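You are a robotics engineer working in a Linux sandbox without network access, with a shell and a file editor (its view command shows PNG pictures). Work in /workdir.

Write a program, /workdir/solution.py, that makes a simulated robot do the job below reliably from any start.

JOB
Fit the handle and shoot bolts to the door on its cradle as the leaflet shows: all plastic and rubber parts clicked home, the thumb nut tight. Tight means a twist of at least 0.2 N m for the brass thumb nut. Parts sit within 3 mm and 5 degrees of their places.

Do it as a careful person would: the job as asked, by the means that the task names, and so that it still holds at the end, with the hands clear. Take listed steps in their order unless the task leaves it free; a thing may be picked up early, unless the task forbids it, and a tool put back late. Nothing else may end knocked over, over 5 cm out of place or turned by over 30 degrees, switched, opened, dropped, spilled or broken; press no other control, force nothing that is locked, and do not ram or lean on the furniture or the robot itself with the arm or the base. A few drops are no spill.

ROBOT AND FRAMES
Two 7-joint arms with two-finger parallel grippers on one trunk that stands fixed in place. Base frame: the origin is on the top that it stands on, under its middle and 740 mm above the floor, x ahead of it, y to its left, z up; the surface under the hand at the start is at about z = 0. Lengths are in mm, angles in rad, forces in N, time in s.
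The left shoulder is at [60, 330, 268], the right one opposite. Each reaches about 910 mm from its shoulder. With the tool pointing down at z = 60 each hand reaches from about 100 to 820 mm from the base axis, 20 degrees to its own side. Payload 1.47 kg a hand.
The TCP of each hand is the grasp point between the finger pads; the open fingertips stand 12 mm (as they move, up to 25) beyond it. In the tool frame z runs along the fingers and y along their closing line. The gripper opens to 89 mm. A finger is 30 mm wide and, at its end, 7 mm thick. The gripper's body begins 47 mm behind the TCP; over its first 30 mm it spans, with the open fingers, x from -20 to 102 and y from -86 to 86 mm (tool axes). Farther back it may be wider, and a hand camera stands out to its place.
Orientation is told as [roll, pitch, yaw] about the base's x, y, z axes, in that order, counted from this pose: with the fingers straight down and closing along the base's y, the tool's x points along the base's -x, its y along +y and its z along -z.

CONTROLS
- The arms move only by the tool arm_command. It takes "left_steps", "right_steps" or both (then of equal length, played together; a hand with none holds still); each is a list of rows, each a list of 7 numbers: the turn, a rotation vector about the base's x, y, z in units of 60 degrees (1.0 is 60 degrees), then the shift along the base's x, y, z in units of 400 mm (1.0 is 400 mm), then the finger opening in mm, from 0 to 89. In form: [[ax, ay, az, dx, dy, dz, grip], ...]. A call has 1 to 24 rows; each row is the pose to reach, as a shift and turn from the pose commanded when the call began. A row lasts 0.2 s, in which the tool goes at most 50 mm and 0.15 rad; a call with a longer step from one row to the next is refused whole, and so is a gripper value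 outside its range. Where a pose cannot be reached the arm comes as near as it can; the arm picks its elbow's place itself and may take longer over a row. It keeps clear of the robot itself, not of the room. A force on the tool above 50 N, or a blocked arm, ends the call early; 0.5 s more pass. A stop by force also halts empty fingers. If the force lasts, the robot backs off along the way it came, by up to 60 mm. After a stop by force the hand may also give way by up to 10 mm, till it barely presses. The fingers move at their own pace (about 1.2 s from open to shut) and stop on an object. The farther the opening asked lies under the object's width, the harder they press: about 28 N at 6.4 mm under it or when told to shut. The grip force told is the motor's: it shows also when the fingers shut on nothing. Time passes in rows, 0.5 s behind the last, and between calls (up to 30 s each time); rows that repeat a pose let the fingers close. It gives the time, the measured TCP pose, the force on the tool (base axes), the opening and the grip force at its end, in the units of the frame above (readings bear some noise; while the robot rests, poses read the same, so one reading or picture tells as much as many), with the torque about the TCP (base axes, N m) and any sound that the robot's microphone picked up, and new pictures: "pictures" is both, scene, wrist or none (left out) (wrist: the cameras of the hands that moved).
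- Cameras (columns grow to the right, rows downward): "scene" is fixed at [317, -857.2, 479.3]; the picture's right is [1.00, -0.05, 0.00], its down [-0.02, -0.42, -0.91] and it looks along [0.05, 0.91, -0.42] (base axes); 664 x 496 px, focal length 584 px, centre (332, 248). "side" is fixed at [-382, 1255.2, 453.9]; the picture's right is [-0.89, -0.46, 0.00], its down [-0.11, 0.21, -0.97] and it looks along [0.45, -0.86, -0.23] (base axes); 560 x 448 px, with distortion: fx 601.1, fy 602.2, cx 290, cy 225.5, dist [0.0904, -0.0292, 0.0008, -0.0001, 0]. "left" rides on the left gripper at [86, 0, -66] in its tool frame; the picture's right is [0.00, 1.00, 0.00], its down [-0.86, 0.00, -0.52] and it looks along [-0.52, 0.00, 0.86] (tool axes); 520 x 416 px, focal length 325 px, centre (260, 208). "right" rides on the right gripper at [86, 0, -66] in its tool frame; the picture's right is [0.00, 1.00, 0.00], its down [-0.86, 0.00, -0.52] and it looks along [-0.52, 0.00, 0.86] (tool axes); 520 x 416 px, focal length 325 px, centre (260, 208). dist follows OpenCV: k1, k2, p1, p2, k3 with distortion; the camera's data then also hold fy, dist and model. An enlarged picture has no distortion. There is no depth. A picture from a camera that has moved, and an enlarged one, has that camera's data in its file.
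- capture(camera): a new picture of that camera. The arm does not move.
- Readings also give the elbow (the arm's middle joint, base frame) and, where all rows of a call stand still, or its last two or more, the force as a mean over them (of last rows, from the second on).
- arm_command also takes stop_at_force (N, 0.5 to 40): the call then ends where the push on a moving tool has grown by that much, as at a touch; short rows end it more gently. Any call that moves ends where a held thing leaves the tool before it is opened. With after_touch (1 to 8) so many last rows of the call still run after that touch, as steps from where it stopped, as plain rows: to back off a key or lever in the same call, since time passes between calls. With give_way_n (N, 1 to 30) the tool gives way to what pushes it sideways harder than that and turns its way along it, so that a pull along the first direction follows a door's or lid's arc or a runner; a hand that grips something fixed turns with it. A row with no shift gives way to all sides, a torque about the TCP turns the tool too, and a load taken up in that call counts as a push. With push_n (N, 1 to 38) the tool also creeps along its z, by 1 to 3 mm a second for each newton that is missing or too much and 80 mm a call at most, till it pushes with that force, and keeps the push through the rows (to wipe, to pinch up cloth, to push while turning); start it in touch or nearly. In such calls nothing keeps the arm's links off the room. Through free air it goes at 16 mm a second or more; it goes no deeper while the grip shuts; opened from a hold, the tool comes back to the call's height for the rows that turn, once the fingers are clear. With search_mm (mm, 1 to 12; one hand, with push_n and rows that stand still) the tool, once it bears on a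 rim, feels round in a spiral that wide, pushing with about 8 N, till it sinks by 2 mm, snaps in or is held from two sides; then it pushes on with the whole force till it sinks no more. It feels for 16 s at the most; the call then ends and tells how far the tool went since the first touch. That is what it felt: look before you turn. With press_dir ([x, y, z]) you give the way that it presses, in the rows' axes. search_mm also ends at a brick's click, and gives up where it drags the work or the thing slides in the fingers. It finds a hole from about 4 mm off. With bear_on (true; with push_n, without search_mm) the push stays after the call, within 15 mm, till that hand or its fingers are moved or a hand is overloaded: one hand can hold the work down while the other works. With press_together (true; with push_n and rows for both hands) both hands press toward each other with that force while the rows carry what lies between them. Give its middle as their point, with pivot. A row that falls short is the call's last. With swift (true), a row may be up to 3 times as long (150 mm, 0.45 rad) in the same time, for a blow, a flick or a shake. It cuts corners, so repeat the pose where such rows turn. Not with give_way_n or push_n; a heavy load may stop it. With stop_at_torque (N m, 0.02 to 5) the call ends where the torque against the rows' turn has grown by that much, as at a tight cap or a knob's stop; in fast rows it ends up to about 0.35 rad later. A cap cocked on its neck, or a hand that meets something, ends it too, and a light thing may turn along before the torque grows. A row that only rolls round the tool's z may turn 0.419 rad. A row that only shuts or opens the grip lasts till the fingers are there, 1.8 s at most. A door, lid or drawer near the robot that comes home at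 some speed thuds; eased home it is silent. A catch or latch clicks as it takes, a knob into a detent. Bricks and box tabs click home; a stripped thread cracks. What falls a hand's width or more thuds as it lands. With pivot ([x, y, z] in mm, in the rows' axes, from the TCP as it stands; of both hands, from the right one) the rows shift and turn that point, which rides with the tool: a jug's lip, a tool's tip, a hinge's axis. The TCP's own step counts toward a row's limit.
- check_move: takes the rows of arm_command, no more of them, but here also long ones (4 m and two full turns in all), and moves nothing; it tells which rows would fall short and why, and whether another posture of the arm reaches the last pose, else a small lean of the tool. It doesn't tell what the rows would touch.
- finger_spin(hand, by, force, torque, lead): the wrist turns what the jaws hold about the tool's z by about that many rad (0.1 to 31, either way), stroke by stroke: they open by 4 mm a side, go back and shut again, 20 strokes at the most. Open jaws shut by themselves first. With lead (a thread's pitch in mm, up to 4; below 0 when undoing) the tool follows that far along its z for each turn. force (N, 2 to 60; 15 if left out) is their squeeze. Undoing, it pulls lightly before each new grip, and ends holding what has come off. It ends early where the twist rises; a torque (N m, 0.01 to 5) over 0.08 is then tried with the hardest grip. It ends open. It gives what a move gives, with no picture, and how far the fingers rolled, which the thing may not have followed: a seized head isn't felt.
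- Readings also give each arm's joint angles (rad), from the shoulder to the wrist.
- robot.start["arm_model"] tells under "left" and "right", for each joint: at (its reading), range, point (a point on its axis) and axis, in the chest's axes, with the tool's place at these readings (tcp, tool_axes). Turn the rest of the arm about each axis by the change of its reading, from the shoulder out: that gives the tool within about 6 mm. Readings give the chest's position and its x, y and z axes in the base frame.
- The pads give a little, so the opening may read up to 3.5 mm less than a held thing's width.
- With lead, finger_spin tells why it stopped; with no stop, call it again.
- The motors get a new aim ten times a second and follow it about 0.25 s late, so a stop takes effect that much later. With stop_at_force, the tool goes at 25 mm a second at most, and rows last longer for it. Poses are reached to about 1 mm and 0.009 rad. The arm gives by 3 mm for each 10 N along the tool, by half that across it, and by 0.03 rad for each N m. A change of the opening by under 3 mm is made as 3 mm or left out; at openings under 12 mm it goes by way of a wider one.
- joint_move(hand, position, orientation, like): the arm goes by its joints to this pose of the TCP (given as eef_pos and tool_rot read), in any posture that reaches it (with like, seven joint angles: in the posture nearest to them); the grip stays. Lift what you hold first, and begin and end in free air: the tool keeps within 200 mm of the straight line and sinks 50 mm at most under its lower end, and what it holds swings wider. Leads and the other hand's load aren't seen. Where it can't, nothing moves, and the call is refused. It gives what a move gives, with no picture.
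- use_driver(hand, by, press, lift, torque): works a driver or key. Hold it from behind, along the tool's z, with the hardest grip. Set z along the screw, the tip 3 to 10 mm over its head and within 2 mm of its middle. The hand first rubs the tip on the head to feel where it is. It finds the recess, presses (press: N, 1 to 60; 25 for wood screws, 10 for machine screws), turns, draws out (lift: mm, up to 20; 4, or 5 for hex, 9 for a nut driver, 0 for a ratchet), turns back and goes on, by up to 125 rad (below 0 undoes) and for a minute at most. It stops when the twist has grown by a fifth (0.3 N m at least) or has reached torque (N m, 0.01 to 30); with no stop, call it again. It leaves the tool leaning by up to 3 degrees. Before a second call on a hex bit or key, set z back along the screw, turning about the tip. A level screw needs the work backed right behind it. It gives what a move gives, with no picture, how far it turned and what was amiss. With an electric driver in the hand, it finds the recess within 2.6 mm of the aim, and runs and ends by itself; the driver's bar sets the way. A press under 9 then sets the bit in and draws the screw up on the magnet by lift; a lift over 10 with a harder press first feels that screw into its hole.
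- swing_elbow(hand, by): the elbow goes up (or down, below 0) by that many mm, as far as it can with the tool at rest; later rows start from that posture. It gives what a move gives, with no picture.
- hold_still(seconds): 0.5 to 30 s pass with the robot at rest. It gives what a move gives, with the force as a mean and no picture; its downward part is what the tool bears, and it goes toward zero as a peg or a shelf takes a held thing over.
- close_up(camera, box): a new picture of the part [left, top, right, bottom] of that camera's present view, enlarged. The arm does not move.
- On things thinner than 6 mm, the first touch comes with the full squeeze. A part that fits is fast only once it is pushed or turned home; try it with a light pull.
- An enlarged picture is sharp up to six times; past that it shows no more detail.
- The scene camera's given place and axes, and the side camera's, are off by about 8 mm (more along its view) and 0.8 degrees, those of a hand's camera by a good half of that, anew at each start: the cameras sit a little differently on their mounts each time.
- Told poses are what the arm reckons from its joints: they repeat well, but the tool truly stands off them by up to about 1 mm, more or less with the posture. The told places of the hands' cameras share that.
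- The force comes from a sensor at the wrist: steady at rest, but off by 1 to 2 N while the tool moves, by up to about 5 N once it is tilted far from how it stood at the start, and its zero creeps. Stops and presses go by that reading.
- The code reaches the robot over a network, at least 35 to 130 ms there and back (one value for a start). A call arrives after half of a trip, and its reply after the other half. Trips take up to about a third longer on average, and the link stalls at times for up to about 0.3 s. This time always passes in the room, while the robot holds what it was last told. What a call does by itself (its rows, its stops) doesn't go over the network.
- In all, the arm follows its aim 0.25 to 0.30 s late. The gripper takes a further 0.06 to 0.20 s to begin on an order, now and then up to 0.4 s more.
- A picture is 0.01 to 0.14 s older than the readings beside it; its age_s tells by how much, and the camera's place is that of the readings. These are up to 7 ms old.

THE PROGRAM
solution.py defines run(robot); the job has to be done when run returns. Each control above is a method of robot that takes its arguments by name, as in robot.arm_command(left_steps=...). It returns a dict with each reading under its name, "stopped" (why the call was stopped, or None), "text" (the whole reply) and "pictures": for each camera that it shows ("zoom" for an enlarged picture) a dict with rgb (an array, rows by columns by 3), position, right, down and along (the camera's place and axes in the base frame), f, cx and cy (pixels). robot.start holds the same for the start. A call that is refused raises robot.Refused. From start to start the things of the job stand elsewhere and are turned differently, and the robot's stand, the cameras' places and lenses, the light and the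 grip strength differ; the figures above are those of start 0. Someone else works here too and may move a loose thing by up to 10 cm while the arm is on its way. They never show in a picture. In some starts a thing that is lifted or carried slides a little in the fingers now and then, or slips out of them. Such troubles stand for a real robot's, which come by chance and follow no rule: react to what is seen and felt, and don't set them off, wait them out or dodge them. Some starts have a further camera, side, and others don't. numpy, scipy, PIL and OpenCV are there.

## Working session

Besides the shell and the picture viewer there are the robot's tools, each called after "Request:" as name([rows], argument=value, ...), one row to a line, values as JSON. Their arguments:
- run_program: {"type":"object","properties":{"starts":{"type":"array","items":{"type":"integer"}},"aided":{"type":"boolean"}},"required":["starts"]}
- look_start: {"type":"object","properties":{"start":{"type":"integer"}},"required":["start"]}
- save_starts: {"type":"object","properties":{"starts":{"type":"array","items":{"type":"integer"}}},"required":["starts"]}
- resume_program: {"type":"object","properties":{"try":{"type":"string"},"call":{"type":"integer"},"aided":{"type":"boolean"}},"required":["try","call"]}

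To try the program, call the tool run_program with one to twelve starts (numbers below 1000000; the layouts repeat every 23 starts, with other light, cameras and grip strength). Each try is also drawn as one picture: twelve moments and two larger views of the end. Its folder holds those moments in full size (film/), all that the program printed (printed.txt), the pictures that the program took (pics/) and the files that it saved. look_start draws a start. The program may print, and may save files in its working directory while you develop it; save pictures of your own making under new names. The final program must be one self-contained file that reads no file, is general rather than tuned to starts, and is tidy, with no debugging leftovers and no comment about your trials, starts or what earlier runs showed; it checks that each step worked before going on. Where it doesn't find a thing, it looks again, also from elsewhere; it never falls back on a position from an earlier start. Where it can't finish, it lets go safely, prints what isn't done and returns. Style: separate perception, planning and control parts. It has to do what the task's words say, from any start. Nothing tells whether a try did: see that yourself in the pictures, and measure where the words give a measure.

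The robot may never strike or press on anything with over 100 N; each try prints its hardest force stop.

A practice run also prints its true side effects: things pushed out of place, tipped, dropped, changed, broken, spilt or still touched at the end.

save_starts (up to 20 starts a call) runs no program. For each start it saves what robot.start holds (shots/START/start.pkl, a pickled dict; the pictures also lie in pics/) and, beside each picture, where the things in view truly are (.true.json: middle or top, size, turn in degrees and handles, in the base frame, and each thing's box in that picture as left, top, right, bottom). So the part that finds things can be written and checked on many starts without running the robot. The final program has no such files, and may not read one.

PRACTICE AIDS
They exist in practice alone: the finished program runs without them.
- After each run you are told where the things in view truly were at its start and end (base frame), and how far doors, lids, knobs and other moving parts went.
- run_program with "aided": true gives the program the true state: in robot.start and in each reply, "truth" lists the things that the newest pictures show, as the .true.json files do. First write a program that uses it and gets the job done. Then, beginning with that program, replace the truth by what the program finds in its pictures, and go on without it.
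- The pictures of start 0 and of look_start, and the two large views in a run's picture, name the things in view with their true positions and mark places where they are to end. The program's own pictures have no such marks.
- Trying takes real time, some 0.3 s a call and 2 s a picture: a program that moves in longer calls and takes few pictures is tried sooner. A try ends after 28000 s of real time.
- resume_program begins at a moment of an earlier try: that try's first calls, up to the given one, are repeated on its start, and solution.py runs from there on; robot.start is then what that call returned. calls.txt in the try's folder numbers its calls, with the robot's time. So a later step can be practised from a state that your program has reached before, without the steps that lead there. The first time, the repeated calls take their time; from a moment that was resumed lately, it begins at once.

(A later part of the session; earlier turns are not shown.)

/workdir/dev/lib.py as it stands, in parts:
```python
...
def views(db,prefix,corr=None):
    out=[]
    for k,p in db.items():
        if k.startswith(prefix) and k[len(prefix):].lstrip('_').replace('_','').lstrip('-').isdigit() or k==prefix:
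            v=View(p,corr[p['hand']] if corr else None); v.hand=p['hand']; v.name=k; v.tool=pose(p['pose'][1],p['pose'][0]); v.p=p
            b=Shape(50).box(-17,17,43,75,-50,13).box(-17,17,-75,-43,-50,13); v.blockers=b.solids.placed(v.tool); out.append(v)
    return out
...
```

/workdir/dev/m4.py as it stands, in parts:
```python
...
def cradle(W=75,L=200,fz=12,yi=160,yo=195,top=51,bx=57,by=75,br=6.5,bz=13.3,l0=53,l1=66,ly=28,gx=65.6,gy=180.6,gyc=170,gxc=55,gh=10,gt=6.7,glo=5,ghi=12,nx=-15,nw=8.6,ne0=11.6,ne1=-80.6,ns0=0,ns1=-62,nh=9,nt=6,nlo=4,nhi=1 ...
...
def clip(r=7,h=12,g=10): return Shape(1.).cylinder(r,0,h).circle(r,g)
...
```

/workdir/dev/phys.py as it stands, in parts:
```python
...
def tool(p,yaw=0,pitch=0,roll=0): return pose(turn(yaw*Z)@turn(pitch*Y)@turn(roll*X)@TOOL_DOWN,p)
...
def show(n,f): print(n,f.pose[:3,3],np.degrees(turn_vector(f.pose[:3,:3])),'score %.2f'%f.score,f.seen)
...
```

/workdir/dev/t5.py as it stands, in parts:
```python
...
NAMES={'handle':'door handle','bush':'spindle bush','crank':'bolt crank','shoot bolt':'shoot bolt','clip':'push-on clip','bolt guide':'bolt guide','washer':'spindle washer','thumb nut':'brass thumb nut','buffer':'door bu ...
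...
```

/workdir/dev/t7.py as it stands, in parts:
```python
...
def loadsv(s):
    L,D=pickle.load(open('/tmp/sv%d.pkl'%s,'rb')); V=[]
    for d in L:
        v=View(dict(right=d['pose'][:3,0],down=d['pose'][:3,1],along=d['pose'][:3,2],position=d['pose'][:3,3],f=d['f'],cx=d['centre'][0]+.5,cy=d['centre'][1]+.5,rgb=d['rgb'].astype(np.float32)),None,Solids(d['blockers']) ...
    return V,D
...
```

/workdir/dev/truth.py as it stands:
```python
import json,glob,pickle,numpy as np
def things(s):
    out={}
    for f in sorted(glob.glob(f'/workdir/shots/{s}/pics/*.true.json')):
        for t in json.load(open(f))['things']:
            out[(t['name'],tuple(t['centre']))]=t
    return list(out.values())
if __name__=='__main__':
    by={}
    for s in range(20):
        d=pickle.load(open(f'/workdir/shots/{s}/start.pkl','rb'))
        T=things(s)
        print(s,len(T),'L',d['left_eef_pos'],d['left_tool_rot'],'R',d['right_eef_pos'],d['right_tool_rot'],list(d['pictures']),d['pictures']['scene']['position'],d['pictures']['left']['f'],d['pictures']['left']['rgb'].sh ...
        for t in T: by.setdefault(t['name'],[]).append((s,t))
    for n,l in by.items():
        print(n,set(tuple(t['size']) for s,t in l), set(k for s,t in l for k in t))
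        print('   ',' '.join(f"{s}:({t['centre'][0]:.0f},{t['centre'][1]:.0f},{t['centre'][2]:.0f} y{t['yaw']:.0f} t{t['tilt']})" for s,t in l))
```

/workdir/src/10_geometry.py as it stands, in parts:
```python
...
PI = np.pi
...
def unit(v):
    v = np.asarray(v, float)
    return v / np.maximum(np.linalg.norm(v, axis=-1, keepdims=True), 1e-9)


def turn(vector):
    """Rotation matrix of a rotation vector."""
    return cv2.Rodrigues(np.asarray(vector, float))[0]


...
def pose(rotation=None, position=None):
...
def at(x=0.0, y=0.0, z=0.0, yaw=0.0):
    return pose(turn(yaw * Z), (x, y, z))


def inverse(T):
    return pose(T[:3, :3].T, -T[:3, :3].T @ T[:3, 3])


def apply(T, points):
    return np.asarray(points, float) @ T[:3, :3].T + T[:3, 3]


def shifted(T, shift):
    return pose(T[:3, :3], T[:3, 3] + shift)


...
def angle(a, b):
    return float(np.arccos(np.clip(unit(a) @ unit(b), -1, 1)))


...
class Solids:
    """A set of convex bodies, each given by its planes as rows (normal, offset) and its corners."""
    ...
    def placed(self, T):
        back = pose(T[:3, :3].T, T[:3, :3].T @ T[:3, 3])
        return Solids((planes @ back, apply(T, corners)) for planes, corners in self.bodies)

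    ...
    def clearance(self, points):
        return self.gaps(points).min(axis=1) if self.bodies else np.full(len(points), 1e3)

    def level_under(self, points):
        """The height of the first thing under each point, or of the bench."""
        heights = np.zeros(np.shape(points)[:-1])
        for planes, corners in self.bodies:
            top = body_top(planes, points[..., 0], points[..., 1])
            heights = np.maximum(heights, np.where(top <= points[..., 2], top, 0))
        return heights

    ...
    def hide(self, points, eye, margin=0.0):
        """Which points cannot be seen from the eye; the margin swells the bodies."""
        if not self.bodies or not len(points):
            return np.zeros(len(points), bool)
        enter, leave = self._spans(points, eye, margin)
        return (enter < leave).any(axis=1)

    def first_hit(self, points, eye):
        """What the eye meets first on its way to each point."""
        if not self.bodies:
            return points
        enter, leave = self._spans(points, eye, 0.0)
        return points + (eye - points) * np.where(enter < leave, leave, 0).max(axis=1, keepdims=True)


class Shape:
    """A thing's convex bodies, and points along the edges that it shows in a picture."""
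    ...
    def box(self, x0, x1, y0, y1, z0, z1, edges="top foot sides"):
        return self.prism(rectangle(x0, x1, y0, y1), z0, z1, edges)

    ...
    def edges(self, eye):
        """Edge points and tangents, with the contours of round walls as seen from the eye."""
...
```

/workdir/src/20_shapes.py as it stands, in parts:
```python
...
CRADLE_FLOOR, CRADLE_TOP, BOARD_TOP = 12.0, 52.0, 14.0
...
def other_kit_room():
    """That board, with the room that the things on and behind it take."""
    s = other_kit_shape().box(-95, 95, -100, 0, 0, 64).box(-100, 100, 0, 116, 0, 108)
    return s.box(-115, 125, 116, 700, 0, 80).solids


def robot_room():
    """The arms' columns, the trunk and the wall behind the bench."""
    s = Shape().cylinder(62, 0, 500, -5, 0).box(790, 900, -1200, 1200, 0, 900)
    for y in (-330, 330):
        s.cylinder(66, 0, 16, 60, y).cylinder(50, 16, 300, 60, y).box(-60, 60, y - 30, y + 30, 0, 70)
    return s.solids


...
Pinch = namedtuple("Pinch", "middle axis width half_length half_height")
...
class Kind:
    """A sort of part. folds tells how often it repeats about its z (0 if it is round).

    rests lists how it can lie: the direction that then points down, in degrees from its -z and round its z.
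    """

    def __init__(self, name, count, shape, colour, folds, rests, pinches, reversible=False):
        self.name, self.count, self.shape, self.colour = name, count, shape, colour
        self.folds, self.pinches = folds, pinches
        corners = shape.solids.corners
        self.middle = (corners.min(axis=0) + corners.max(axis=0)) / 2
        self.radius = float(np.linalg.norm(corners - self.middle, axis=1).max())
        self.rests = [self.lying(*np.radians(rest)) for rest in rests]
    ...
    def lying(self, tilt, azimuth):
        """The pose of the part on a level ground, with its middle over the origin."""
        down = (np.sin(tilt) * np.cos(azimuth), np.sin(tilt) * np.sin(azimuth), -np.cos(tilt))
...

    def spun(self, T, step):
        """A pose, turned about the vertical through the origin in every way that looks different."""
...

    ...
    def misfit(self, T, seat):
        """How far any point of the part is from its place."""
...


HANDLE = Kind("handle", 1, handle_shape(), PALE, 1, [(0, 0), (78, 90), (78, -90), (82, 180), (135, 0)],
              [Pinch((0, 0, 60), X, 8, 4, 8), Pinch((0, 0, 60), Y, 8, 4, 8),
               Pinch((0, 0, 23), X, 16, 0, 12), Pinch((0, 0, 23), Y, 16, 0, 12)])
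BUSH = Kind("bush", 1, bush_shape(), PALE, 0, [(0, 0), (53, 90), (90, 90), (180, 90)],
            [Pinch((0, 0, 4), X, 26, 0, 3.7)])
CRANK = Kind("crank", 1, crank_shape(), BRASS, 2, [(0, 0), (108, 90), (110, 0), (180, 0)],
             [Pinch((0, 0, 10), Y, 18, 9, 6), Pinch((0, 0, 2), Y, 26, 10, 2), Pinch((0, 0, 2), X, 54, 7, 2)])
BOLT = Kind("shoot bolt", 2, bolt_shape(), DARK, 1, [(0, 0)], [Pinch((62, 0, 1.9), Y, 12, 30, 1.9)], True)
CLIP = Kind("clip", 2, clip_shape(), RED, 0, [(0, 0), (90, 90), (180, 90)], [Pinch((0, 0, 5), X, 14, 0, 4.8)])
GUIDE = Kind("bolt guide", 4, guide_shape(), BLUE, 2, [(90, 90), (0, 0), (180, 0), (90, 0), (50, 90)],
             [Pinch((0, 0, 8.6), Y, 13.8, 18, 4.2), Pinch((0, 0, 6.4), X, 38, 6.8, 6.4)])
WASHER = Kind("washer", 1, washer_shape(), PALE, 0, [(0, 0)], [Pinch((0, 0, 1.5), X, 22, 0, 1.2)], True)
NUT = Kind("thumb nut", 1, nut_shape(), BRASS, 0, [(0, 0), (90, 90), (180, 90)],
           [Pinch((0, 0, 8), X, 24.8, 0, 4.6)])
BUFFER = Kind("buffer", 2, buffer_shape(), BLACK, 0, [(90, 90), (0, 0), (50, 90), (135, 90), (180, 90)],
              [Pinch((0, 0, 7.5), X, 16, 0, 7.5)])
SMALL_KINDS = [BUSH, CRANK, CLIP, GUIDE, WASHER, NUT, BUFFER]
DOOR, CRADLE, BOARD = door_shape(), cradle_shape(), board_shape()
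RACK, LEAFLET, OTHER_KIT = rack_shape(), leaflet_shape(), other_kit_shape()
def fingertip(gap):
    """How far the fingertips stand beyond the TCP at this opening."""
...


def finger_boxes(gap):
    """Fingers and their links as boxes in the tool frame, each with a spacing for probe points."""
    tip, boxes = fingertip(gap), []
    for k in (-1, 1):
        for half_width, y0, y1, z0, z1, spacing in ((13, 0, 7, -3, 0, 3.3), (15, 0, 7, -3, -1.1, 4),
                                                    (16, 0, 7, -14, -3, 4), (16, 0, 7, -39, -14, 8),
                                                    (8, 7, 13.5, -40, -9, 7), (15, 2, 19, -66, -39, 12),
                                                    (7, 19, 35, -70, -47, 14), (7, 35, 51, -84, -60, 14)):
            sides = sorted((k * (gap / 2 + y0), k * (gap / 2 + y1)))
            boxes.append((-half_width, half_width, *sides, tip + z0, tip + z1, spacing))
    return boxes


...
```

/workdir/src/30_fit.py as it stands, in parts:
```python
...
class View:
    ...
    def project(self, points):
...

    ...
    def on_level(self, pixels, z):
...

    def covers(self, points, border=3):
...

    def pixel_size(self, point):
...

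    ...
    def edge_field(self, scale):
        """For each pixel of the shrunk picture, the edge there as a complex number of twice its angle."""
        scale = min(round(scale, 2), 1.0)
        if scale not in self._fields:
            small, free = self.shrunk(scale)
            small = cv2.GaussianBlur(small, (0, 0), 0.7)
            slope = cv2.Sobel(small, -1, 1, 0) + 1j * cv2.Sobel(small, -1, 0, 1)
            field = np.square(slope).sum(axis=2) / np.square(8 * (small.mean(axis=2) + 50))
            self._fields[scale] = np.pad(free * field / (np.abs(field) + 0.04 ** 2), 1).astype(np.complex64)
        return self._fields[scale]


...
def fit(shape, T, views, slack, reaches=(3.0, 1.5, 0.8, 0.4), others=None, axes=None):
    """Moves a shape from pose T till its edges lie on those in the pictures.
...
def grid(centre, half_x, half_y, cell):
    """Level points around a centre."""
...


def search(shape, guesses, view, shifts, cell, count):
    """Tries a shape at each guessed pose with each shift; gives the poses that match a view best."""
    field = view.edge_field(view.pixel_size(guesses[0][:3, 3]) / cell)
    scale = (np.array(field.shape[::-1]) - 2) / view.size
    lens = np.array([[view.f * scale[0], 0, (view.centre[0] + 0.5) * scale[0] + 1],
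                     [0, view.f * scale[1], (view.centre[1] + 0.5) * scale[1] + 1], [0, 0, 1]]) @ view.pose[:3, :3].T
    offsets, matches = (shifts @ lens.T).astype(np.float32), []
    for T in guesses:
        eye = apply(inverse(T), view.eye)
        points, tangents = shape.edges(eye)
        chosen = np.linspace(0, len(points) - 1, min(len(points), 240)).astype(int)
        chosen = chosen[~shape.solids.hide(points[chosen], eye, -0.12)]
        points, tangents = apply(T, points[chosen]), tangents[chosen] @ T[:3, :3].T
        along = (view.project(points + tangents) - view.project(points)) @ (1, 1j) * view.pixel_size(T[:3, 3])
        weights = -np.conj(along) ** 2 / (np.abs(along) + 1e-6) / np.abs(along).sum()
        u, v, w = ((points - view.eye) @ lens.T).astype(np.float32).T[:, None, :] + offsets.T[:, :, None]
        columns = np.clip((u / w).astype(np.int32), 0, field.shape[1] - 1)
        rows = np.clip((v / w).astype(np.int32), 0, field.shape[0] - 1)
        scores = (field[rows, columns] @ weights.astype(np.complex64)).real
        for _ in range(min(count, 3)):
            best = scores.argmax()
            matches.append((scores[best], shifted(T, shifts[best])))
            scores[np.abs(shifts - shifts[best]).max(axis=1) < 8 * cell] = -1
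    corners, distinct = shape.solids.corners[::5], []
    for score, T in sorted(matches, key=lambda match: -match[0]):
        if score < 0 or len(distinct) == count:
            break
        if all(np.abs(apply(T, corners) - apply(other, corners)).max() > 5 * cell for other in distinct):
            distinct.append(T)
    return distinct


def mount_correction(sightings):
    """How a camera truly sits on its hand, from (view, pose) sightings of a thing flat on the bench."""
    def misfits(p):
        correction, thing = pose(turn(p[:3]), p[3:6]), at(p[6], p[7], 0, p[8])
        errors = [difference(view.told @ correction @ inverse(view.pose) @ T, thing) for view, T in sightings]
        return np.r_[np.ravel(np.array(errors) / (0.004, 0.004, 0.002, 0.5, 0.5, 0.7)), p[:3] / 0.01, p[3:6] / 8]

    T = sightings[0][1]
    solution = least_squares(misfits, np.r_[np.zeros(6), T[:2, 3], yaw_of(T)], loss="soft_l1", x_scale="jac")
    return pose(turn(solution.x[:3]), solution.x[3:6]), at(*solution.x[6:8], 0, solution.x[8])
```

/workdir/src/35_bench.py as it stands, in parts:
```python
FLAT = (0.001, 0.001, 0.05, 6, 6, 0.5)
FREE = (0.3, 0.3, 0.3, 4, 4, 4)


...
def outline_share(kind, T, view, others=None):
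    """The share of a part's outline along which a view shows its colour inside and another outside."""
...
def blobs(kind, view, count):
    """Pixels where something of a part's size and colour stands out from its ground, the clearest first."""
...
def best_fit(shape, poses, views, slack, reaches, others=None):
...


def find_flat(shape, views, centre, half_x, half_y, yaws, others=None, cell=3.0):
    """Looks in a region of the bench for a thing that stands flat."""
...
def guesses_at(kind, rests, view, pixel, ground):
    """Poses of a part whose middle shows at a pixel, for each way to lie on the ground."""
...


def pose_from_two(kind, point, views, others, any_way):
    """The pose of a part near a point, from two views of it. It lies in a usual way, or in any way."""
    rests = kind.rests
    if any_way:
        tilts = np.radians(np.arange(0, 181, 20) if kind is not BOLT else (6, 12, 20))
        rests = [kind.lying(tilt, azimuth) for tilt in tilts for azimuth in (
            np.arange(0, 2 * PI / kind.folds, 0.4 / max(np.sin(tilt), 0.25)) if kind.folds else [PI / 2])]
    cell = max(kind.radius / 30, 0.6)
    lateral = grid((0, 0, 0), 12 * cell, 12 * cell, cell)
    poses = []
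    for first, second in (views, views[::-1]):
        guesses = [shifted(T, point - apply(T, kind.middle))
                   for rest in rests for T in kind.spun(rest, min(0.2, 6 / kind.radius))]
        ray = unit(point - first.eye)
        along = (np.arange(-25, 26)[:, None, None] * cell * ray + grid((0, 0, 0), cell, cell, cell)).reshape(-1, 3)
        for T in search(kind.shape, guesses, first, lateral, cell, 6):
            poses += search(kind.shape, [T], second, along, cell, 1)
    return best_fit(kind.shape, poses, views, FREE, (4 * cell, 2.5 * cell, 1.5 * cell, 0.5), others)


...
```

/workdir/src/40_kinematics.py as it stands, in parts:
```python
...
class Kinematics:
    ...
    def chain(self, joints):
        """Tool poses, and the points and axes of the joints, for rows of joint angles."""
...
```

```bash
cd /workdir && python - <<'EOF'
p='src/20_shapes.py'; s=open(p).read()
s=s.replace('''    rests lists how it can lie: the direction that then points down, in degrees from its -z and round its z.
''','''    rests lists how it can lie, the usual way first: the direction that then points down,
    in degrees from its -z and round its z.
''')
s=s.replace('''              [Pinch((0, 0, 60), X, 8, 4, 8), Pinch((0, 0, 60), Y, 8, 4, 8),
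               Pinch((0, 0, 23), X, 16, 0, 12), Pinch((0, 0, 23), Y, 16, 0, 12)])''','''              [Pinch((0, 0, 60), X, 8, 4, 8), Pinch((0, 0, 60), Y, 8, 4, 8)])''')
s=s.replace("[(0, 0), (53, 90), (90, 90), (180, 90)]","[(0, 0), (90, 90), (53, 90), (180, 90)]")
s=s.replace("[Pinch((62, 0, 1.9), Y, 12, 30, 1.9)], True)","[Pinch((62, 0, 1.9), Y, 12, 5, 1.9)], True)")
s=s.replace("[(90, 90), (0, 0), (180, 0), (90, 0), (50, 90)]","[(90, 90), (180, 0), (0, 0), (90, 0), (50, 90)]")
s=s.replace("Pinch((0, 0, 8.6), Y, 13.8, 18, 4.2)","Pinch((0, 0, 8.6), Y, 13.8, 12, 4.2)")
s=s.replace("[(90, 90), (0, 0), (50, 90), (135, 90), (180, 90)]","[(90, 90), (180, 90), (0, 0), (50, 90), (135, 90)]")
a=s.index('def finger_boxes'); 
s=s[:a]+'''def finger_boxes(gap, sweep=0.0):
    """The fingers, then their links, as boxes in the tool frame; sweep adds what opening them covers."""
    tip, boxes = fingertip(gap), []
    for half_width, y0, y1, z0, z1 in ((13, 0, 7, -1.1, 0), (15, 0, 7, -3, -1.1), (16, 0, 7, -39, -3),
                                       (8, 7, 13.5, -40, -9), (15, 2, 19, -66, -39), (7, 19, 35, -70, -47),
                                       (7, 35, 51, -84, -60)):
        for k in (-1, 1):
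            sides = sorted((k * (gap / 2 + y0), k * (gap / 2 + y1 + sweep / 2)))
            boxes.append((-half_width, half_width, *sides, tip + z0, tip + z1))
    return boxes


HAND_BOXES = [(-21, 31, -50, 50, -80, -47), (-37, 37, -50, 50, -160, -80), (-52, -37, -17, 17, -122, -80),
              (73, 95, -13, 13, -92, -65), (95, 110, -13, 13, -98, -76), (37, 73, -5, 5, -122, -92),
              (-45, 45, -50, 50, -260, -160)]


def box_probes(boxes, spacing):
    """Points along the edges of boxes in the tool frame, and on the faces that go first."""
    probes = []
    for limits in boxes:
        axes = [np.linspace(low, high, int(np.ceil((high - low) / spacing)) + 1)
                for low, high in zip(limits[::2], limits[1::2])]
        points = np.stack(np.meshgrid(*axes), axis=-1).reshape(-1, 3)
        outermost = (points == limits[::2]) | (points == limits[1::2])
        probes.append(points[(outermost.sum(axis=1) > 1) | (points[:, 2] == limits[5])])
    return np.vstack(probes)


def finger_solids(gap):
    s = Shape()
    for limits in finger_boxes(gap):
        s.box(*limits, edges="")
    return s.solids


'''
open(p,'w').write(s)

p='src/35_bench.py'; s=open(p).read()
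s=s.replace('''FREE = (0.3, 0.3, 0.3, 4, 4, 4)
''','''RESTING = (0.015, 0.015, 0.2, 3, 3, 0.2)
FREE = (0.3, 0.3, 0.3, 4, 4, 4)
''')
a=s.index('def pose_from_two')
s=s[:a]+'''def merit(kind, T, views, others):
    """How well the views that show a place bear out a part there, by its edges and by its colour."""
    marks = [(0.0, 1e-3)]
    for view in views:
        if view.covers(apply(T, kind.middle)):
            found = fit(kind.shape, T, [view], RESTING, (2.5, 1.2), others)
            marks.append((found.score * outline_share(kind, found.pose, view, others), found.seen))
    marks, weights = np.transpose(marks)
    return float(np.average(marks, weights=weights))


def pose_from_one(kind, hint, view, others):
    """The pose of a part that lies in a usual way near a hinted pose, from a close view."""
    cell, poses = max(kind.radius / 40, 0.7), [hint]
    pixel, shifts = view.project(apply(hint, kind.middle)), grid((0, 0, 0), 18 * cell, 18 * cell, cell)
    levels, counts = np.unique(others.level_under(apply(hint, kind.shape.points) + 8 * Z).round(), return_counts=True)
    for ground in levels[np.argsort(-counts)[:3]]:
        poses += search(kind.shape, guesses_at(kind, kind.rests, view, pixel, ground), view, shifts, cell, 3)
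    return best_fit(kind.shape, poses, [view], RESTING, (3, 1.5, 0.8, 0.4), others)


def pose_from_two(kind, hints, views, others):
    """The pose of a part that lies in any way near the first of some hinted poses, from two close views."""
    point, cell = apply(hints[0], kind.middle), max(kind.radius / 30, 0.7)
    tilts = np.radians((0, 6, 12, 20) if kind is BOLT else np.arange(0, 181, 22.5))
    rests = [kind.lying(tilt, azimuth) for tilt in tilts for azimuth in (
        np.arange(0, 2 * PI / kind.folds, 0.45 / max(np.sin(tilt), 0.05)) if kind.folds else [PI / 2])]
    guesses = [shifted(T, point - apply(T, kind.middle))
               for rest in rests for T in kind.spun(rest, min(0.26, 7 / kind.radius))]
    poses = list(hints)
    for first, second in (views, views[::-1]):
        ray = unit(point - first.eye)
        along = (np.arange(-25, 26)[:, None, None] * cell * ray + grid((0, 0, 0), cell, cell, cell)).reshape(-1, 3)
        for T in search(kind.shape, guesses, first, grid((0, 0, 0), 12 * cell, 12 * cell, cell), cell, 6):
            poses += search(kind.shape, [T], second, along, cell, 1)
    return best_fit(kind.shape, poses, views, FREE, (4 * cell, 2.5 * cell, 1.5 * cell, 0.5), others)


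def pose_in_hand(kind, T, tool, view):
    """The pose of a held part that was gripped at T, but may have slid between the fingers."""
    axes, reaches = tool[:3, :3], (2, 1, 0.5)
    firm = fit(kind.shape, T, [view], (0.015, 0.03, 0.015, 1, 0.6, 0.4), reaches, axes=axes)
    if firm.score > 0.6 and kind.misfit(firm.pose, T) < 1.5:
        return firm
    pads = at(*apply(tool, (0, 0, 18)))
    guesses = [pads @ pose(turn(a * axes[:, 1])) @ inverse(pads) @ T for a in np.arange(-8, 9) * 0.08]
    shifts = grid((0, 0, 0), 14, 14, 0.7)[:, [0, 2, 1]] @ axes.T
    fits = [fit(kind.shape, guess, [view], (0.02, 0.1, 0.02, 3, 0.6, 3), reaches, axes=axes)
            for guess in [firm.pose] + search(kind.shape, guesses, view, shifts, 0.7, 4)]
    slid = max(fits, key=lambda f: f.score * np.sqrt(f.seen))
    return slid if slid.score * np.sqrt(slid.seen) > 1.12 * firm.score * np.sqrt(firm.seen) else firm


class Thing:
    """A shape at a pose. A part has a kind, and is loose till it is fitted."""

    def __init__(self, shape, T, kind=None, score=1.0):
        self.shape, self.pose, self.kind, self.score = shape, T, kind, score
        self.loose = kind is not None
        self.fresh = False  # seen from close by since the hand last did anything else
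        self.failures = 0

    @property
    def middle(self):
        return apply(self.pose, self.kind.middle if self.kind else (0, 0, 0))

    @property
    def solids(self):
        return self.shape.solids.placed(self.pose)


class Bench:
    """What is known of the things on the bench."""

    def __init__(self):
        self.things, self.dismissed = [], []
        self.door = self.cradle = self.board = None
        self.foreign = robot_room()

    def add(self, *arguments):
        self.things.append(Thing(*arguments))
        return self.things[-1]

    def fitted(self, kind):
        return [t for t in self.things if t.kind is kind and not t.loose]

    def sightings(self, kind):
        """The loose parts of a kind that may be there, the surest first."""
        return sorted((t for t in self.things if t.kind is kind and t.loose), key=lambda t: -t.score)

    def loose(self, kinds=KINDS):
        """The surest sightings, as many of each kind as are still to be fitted."""
        return [t for kind in kinds for t in self.sightings(kind)[:kind.count - len(self.fitted(kind))]]

    def solids(self, without=(), loose=True):
        things = [t for t in self.things if not t.loose] + (self.loose() if loose else [])
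        return Solids(body for t in things if t not in without for body in t.solids.bodies) + self.foreign

    def in_work_place(self, points):
        """Which points lie on this job's stretch of the bench, clear of the things that aren't part of it."""
        offsets = points[:, 1] - self.cradle.pose[1, 3]
        clear = self.foreign.clearance(points * (1, 1, 0) + 10 * Z) > 4
        return clear & (offsets > -610) & (offsets < 520) & (points[:, 0] > -40)

    def dismiss(self, part):
        self.things.remove(part)
        self.dismissed.append(part)

    def note(self, kind, T, views, others):
        """Takes a sighting of a part, unless something surer is known to be there."""
        middle = apply(T, kind.middle)
        usual = abs(T[2, 2] - kind.rests[0][2, 2]) < 0.2
        doubts = sum(t.kind is kind and np.linalg.norm(t.middle - middle) < 15 for t in self.dismissed)
        score = merit(kind, T, views, others) * (1.0 if usual else 0.75) * 0.5 ** doubts
        rivals = [t for t in self.things if t.kind and (t.kind is kind or max(kind.radius, t.kind.radius) < 35)
                  and np.linalg.norm(t.middle - middle) < 0.6 * min(kind.radius + t.kind.radius, 50)]
        if score > 0.17 and all(t.loose and t.score < score for t in rivals):
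            self.things = [t for t in self.things if t not in rivals]
            self.add(kind.shape, T, kind, score)

    def find_fixtures(self, views):
        """Finds the things that stand still around the cradle."""
        x, y, _ = self.cradle.pose[:3, 3]
        square, others = (-0.05, 0, 0.05), self.solids()
        for centre, half_y in (((570, y - 40, 0), 200), ((540, y + 800, 0), 250)):
            found = find_flat(LEAFLET, views, centre, 90, half_y, np.arange(-3, 4) * 0.04, cell=4.0)
            if found.score > 0.3:
                self.foreign += LEAFLET.solids.placed(found.pose)
            else:
                self.foreign += LEAFLET.solids.placed(at(530, centre[1]))
        found = find_flat(OTHER_KIT, views, (x + 30, y + 600, 0), 120, 170, square)
        if found.score > 0.35:
            self.foreign += other_kit_room().placed(found.pose)
        found = find_flat(BOARD, views, (x + 20, y - 320, 0), 100, 120, square, others)
        if found.score > 0.3:
            self.board = self.add(BOARD, found.pose)
        found = find_flat(RACK, views, (330, y + 310, 0), 230, 120, np.arange(-12, 13) * 0.05, others)
        if found.score > 0.3:
            self.add(RACK, found.pose)

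    def _blob_poses(self, kind, view, fixed):
        """Poses of a small part that may explain the spots of its colour in a view."""
        raised, tried = fixed.placed(at(z=6)), 0
        for pixel in blobs(kind, view, 60):
            point = raised.first_hit(view.on_level(pixel, 6), view.eye)
            known = [t for t in self.things if t.kind and t.score > 0.55
                     and np.linalg.norm(view.project(t.middle) - pixel) * view.pixel_size(t.middle) < 11]
            if known or not self.in_work_place(point)[0] or tried >= kind.count + 7:
                continue
            tried, cell = tried + 1, max(view.pixel_size(point[0]), 0.9)
            near = fixed.near(point[0], 110)
            guesses = guesses_at(kind, kind.rests, view, pixel, near.level_under(point[0]))
            poses = search(kind.shape, guesses, view, grid((0, 0, 0), kind.radius / 2, kind.radius / 2, cell), cell, 3)
            yield best_fit(kind.shape, poses, [view], RESTING, (2.5, 1.2), near)

    def _edge_poses(self, kind, view, fixed, levels, rests):
        """Poses of a part that match the edges anywhere in a view."""
        cell = float(np.clip(kind.radius / 10, 1.2, 3.0))
        corners = view.on_level(view.size * np.array([(0.5, 0.5), (0, 0), (1, 1)]), 0)
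        half = min(np.linalg.norm(corners[1:] - corners[0], axis=1).max(), 450)
        coarse = grid(corners[0], half, half, 5 * cell)
        coarse = coarse[self.in_work_place(coarse)]
        ground = fixed.level_under(coarse + 90 * Z)
        for level in levels:
            shifts = coarse[(np.abs(ground - level) < 13) & view.covers(coarse + level * Z, 5)] - corners[0]
            shifts = (shifts[:, None] + grid((0, 0, 0), 2 * cell, 2 * cell, cell)).reshape(-1, 3)
            guesses = [shifted(T, corners[0] + level * Z)
                       for rest in rests for T in kind.spun(rest, 2 * cell / kind.radius)]
            for T in search(kind.shape, guesses, view, shifts, cell, 2 * kind.count + 2) if len(shifts) else ():
                yield fit(kind.shape, T, [view], (0.02, 0.02, 0.1, 6, 6, 0.5), (2 * cell, cell, 1.2), fixed)

    def scan(self, views, kinds, thorough=False):
        """Notes the loose parts of these kinds that the views show."""
        fixed = self.solids(loose=False)
        for rack in [t for t in self.things if t.shape is RACK and BOLT in kinds]:
            for y in (-23, 23):
                poses = [rack.pose @ at(0, y, 17.1, yaw) @ at(-BOLT.middle[0]) for yaw in (0, PI)]
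                self.note(BOLT, best_fit(BOLT.shape, poses, views, FLAT, (5, 3, 1.5, 0.8)).pose, views, fixed)
        for kind, view in itertools.product(kinds, views):
            wanting = len([t for t in self.loose([kind]) if t.score > 0.4]) + len(self.fitted(kind)) < kind.count
            fits = [self._blob_poses(kind, view, fixed)] if kind in SMALL_KINDS else []
            if wanting and thorough:
                levels = (0, 17, CRADLE_TOP + 20) if kind is BOLT else (0, BOARD_TOP, CRADLE_TOP + 2)
                fits.append(self._edge_poses(kind, view, fixed, levels, kind.rests))
            elif wanting and not fits:
                fits.append(self._edge_poses(kind, view, fixed, (17 if kind is BOLT else 0,), kind.rests[:1]))
            for found in itertools.chain(*fits):
                if found.score > 0.3 and found.seen > 25:
                    self.note(kind, found.pose, views, fixed)


'''
open(p,'w').write(s)
p='src/20_shapes.py'; s=open(p).read()
s=s.replace('''SMALL_KINDS = [BUSH, CRANK, CLIP, GUIDE, WASHER, NUT, BUFFER]
''','''SMALL_KINDS = [CRANK, GUIDE, CLIP, NUT, BUSH, WASHER, BUFFER]
KINDS = SMALL_KINDS + [HANDLE, BOLT]
''')
open(p,'w').write(s)
EOF
cd dev && cat > t8.py <<'EOF'
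from t7 import *
def compare(b,T):
    T=[t for t in T if 'panel' not in t['name']]; L=b.loose()
    for t in T:
        c=[(np.linalg.norm(p.middle[:2]-t['centre'][:2]),p) for p in b.things if p.kind and NAMES[p.kind.name]==t['name']]
        d,p=min(c,key=lambda c:c[0],default=(99,None))
        if d>15: print('  MISSED',t['name'],t['centre'],t['tilt'])
        else: p.hit=1; print(' %s%s %.2f t%.0f/%s;'%('' if p in L else '(OUT)',p.kind.name,p.score,np.degrees(angle(p.pose[:3,2],Z)),t['tilt']),end='')
    print(); print('  FALSE',[(p.kind.name,round(p.score,2),p.middle.round().tolist(),p in L) for p in b.things if p.kind and not hasattr(p,'hit') and (p.score>.3 or p in L)])
if __name__=='__main__':
  for s in(1,6,7,16):
    V,D=loadsv(s); b=Bench(); b.door=b.add(DOOR,D)
    f=find_flat(CRADLE,V,D[:3,3]+[-160,0,0],90,120,(-.05,0,.05),b.solids()); b.cradle=b.add(CRADLE,f.pose); b.find_fixtures(V); t=time.time()
    b.scan(V,KINDS); print(s,'%.1fs'%(time.time()-t)); compare(b,things(s))
    for v in V: v._fields={}; v._blurred={}
    pickle.dump([(t.kind.name if t.kind else [n for n in('DOOR','CRADLE','BOARD','RACK') if globals()[n] is t.shape][0],t.pose,t.score) for t in b.things if not t.kind or hasattr(t,'hit')]+[b.foreign.bodies],open('/tmp/bench%d.pkl'%s,'wb'))
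EOF
python t8.py
```

```text
1 46.1s
 handle 0.28 t0/0; crank 0.28 t0/0; shoot bolt 0.71 t0/0; shoot bolt 0.66 t0/0; washer 0.79 t0/0; bush 0.87 t0/0; clip 0.78 t0/0; buffer 0.84 t90/90; clip 0.88 t0/0; buffer 0.78 t90/90; bolt guide 0.75 t90/90; bolt guide 0.70 t90/90; bolt guide 0.73 t90/90; bolt guide 0.73 t90/90; thumb nut 0.85 t0/0;
  FALSE [('bush', 0.33, [334.0, -186.0, 25.0], False)]
6 65.8s
 handle 0.28 t0/0; crank 0.30 t0/0; shoot bolt 0.32 t0/0; shoot bolt 0.39 t0/0; washer 0.90 t0/0; bush 0.33 t0/0; clip 0.48 t0/0; buffer 0.68 t90/90; clip 0.83 t0/0; buffer 0.54 t90/90; bolt guide 0.58 t90/90; bolt guide 0.62 t90/90; bolt guide 0.26 t180/180; bolt guide 0.63 t90/90; thumb nut 0.37 t0/0;
  FALSE []
7 48.3s
 handle 0.46 t0/0; crank 0.64 t0/0; shoot bolt 0.70 t0/0; shoot bolt 0.68 t0/0; washer 0.61 t0/0; bush 0.81 t0/0; clip 0.68 t0/0; buffer 0.80 t90/90; clip 0.88 t0/0; buffer 0.34 t180/180; bolt guide 0.72 t90/90; bolt guide 0.75 t90/90; bolt guide 0.57 t0/0; bolt guide 0.58 t90/90; thumb nut 0.41 t180/0;
  FALSE [('bush', 0.44, [331.0, 113.0, 25.0], False), ('bush', 0.35, [331.0, 142.0, 25.0], False)]
16 31.8s
 handle 0.53 t0/0; crank 0.39 t0/0; shoot bolt 0.69 t0/0; shoot bolt 0.56 t0/0; washer 0.87 t0/0; (OUT)bush 0.33 t53/34; clip 0.74 t0/0;  MISSED door buffer [474.0, -762.0, 8.0] 90
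 clip 0.83 t0/0; buffer 0.56 t90/108; bolt guide 0.62 t90/90; bolt guide 0.72 t90/90; bolt guide 0.77 t90/90; bolt guide 0.68 t90/90; thumb nut 0.55 t0/0;
  FALSE [('bush', 0.4, [333.0, -379.0, 25.0], True), ('bush', 0.32, [333.0, -361.0, 25.0], False), ('washer', 0.57, [603.0, 8.0, 1.0], False)]
```

```bash
cd /workdir && python - <<'EOF'
p='src/35_bench.py'; s=open(p).read()
s=s.replace('''    marks = [(0.0, 1e-3)]
    for view in views:
        if view.covers(apply(T, kind.middle)):
            found = fit(kind.shape, T, [view], RESTING, (2.5, 1.2), others)
''','''    marks, others = [(0.0, 1e-3)], others.near(apply(T, kind.middle), kind.radius + 100)
    for view in views:
        if view.covers(apply(T, kind.middle)):
            poses = search(kind.shape, [T], view, grid((0, 0, 0), 7, 7, 1.0), 1.0, 1)
            found = best_fit(kind.shape, poses, [view], RESTING, (1.5,), others)
''')
open(p,'w').write(s)
EOF
cd dev && python -m cProfile -s cumtime t8.py > /tmp/o.txt; grep -v "^ *[0-9/]* *[0-9.]* *[0-9.]* *[0-9.]* *[0-9.]* " /tmp/o.txt | head -16; grep "_bench\|_fit.py\|_geometry" /tmp/o.txt | head -20; env | grep -i thread
```

```text
        4    0.013    0.003  148.850   37.212 35_bench.py:239(scan)
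     1942  108.858    0.056  141.758    0.073 30_fit.py:157(search)
       70    0.016    0.000   74.917    1.070 35_bench.py:223(_edge_poses)
      744    0.132    0.000   59.665    0.080 35_bench.py:208(_blob_poses)
     3223    1.240    0.000   33.194    0.010 30_fit.py:118(fit)
       24    0.017    0.001   32.718    1.363 35_bench.py:49(find_flat)
     1878    0.016    0.000   31.650    0.017 35_bench.py:44(best_fit)
        4    0.000    0.000   24.047    6.012 35_bench.py:188(find_fixtures)
    18174    0.679    0.000   15.762    0.001 30_fit.py:76(edges_in_sight)
    84830    0.205    0.000   15.429    0.000 10_geometry.py:152(hide)
    84256    7.174    0.000   14.846    0.000 10_geometry.py:142(_spans)
    14270    3.577    0.000   13.702    0.001 30_fit.py:90(find_edges)
      474    0.017    0.000   13.602    0.029 35_bench.py:176(note)
      474    0.019    0.000   13.545    0.029 35_bench.py:67(merit)
     1942    2.293    0.001   11.502    0.006 30_fit.py:60(edge_field)
    49678    2.175    0.000    5.895    0.000 10_geometry.py:247(edges)
    16662    0.127    0.000    4.505    0.000 30_fit.py:41(colours)
   149695    4.122    0.000    4.163    0.000 30_fit.py:22(project)
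      140    0.316    0.002    2.777    0.020 35_bench.py:28(blobs)
      508    0.064    0.000    2.325    0.005 30_fit.py:50(shrunk)
```

```bash
cd /workdir && python - <<'EOF'
p='src/30_fit.py'; s=open(p).read()
s=s.replace('''        """For each pixel of the shrunk picture, the edge there as a complex number of twice its angle."""
        scale = min(round(scale, 2), 1.0)
''','''        """For each pixel of the shrunk picture, the edge there as a vector at twice its angle."""
        scale = min(1.12 ** round(np.log(scale) / np.log(1.12)), 1.0)
''')
s=s.replace('''            self._fields[scale] = np.pad(free * field / (np.abs(field) + 0.04 ** 2), 1).astype(np.complex64)
''','''            field *= free / (np.abs(field) + 0.04 ** 2)
            self._fields[scale] = np.dstack([field.real, field.imag]).astype(np.float32)
''')
a=s.index('def search('); b=s.index('def mount_correction')
s=s[:a]+'''def search(shape, guesses, view, shifts, cell, count):
    """Tries a shape at each guessed pose with each shift; gives the poses that match a view best."""
    field = view.edge_field(view.pixel_size(guesses[0][:3, 3] + shifts.mean(axis=0)) / cell)
    scale = np.array(field.shape[1::-1]) / view.size
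    lens = np.c_[np.r_[np.diag(view.f * scale), [(0, 0)]], np.r_[(view.centre + 0.5) * scale - 0.5, 1]]
    lens = lens @ view.pose[:3, :3].T
    batches = np.array_split((shifts @ lens.T).astype(np.float32), len(shifts) // 600 + 1)
    matches = []
    for T in guesses:
        eye = apply(inverse(T), view.eye)
        points, tangents = shape.edges(eye)
        chosen = np.linspace(0, len(points) - 1, min(len(points), 200)).astype(int)
        chosen = chosen[~shape.solids.hide(points[chosen], eye, -0.12)]
        points, tangents = apply(T, points[chosen]), tangents[chosen] @ T[:3, :3].T
        along = (view.project(points + tangents) - view.project(points)) @ (1, 1j)
        weights = -along ** 2 / (np.abs(along) + 1e-6) / np.abs(along).sum()
        weights = np.c_[weights.real, weights.imag].ravel().astype(np.float32)
        seen, scores = (lens @ (points - view.eye).T).astype(np.float32), []
        for batch in batches:
            u, v, w = (seen[k] + batch[:, k:k + 1] for k in range(3))
            scores.append(cv2.remap(field, u / w, v / w, cv2.INTER_NEAREST).reshape(len(batch), -1) @ weights)
        scores = np.concatenate(scores)
        for _ in range(min(count, 3)):
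            best = scores.argmax()
            matches.append((scores[best], shifted(T, shifts[best])))
            good = np.flatnonzero(scores > 0.3 * scores[best])
            scores[good[np.abs(shifts[good] - shifts[best]).max(axis=1) < 8 * cell]] = -1
    corners, distinct = shape.solids.corners[::5], []
    for score, T in sorted(matches, key=lambda match: -match[0]):
        if score < 0 or len(distinct) == count:
            break
        if all(np.abs(apply(T, corners) - apply(other, corners)).max() > 5 * cell for other in distinct):
            distinct.append(T)
    return distinct


'''+s[b:]
open(p,'w').write(s)
EOF
cd dev && python t8.py
```

```text
1 12.5s
 handle 0.28 t0/0; crank 0.57 t0/0; shoot bolt 0.82 t0/0; shoot bolt 0.78 t0/0; washer 0.80 t0/0; bush 0.87 t0/0; clip 0.78 t0/0; buffer 0.84 t90/90; clip 0.88 t0/0; buffer 0.78 t90/90; bolt guide 0.75 t90/90; bolt guide 0.70 t90/90; bolt guide 0.73 t90/90; bolt guide 0.73 t90/90; thumb nut 0.85 t0/0;
  FALSE [('bush', 0.34, [334.0, -186.0, 25.0], False), ('bush', 0.44, [334.0, -166.0, 25.0], False)]
6 11.0s
 handle 0.48 t0/0; crank 0.57 t0/0; shoot bolt 0.60 t0/0; shoot bolt 0.67 t0/0; washer 0.90 t0/0; bush 0.68 t0/0; clip 0.80 t0/0; buffer 0.68 t90/90; clip 0.83 t0/0; buffer 0.54 t90/90; bolt guide 0.58 t90/90; bolt guide 0.62 t90/90; bolt guide 0.40 t180/180; bolt guide 0.64 t90/90; thumb nut 0.43 t0/0;
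  FALSE [('bush', 0.4, [332.0, 8.0, 25.0], False), ('bush', 0.31, [328.0, 44.0, 25.0], False)]
7 14.0s
 handle 0.46 t0/0; crank 0.64 t0/0; shoot bolt 0.68 t0/0; shoot bolt 0.68 t0/0; washer 0.87 t0/0; bush 0.81 t0/0; clip 0.85 t0/0; buffer 0.80 t90/90; clip 0.88 t0/0; buffer 0.38 t180/180; bolt guide 0.72 t90/90; bolt guide 0.75 t90/90; bolt guide 0.57 t0/0; bolt guide 0.58 t90/90; thumb nut 0.72 t0/0;
  FALSE [('bush', 0.44, [331.0, 113.0, 25.0], False)]
16 11.0s
 handle 0.53 t0/0; crank 0.66 t0/0; shoot bolt 0.74 t0/0; shoot bolt 0.70 t0/0; washer 0.87 t0/0; (OUT)bush 0.38 t53/34; clip 0.74 t0/0;  MISSED door buffer [474.0, -762.0, 8.0] 90
 clip 0.83 t0/0; buffer 0.40 t135/108; bolt guide 0.62 t90/90; bolt guide 0.72 t90/90; bolt guide 0.77 t90/90; bolt guide 0.68 t90/90; thumb nut 0.55 t0/0;
  FALSE [('bush', 0.32, [334.0, -354.0, 25.0], False), ('bush', 0.4, [333.0, -385.0, 25.0], True), ('washer', 0.49, [603.0, 9.0, 1.0], False), ('buffer', 0.21, [432.0, -371.0, 16.0], True)]
```

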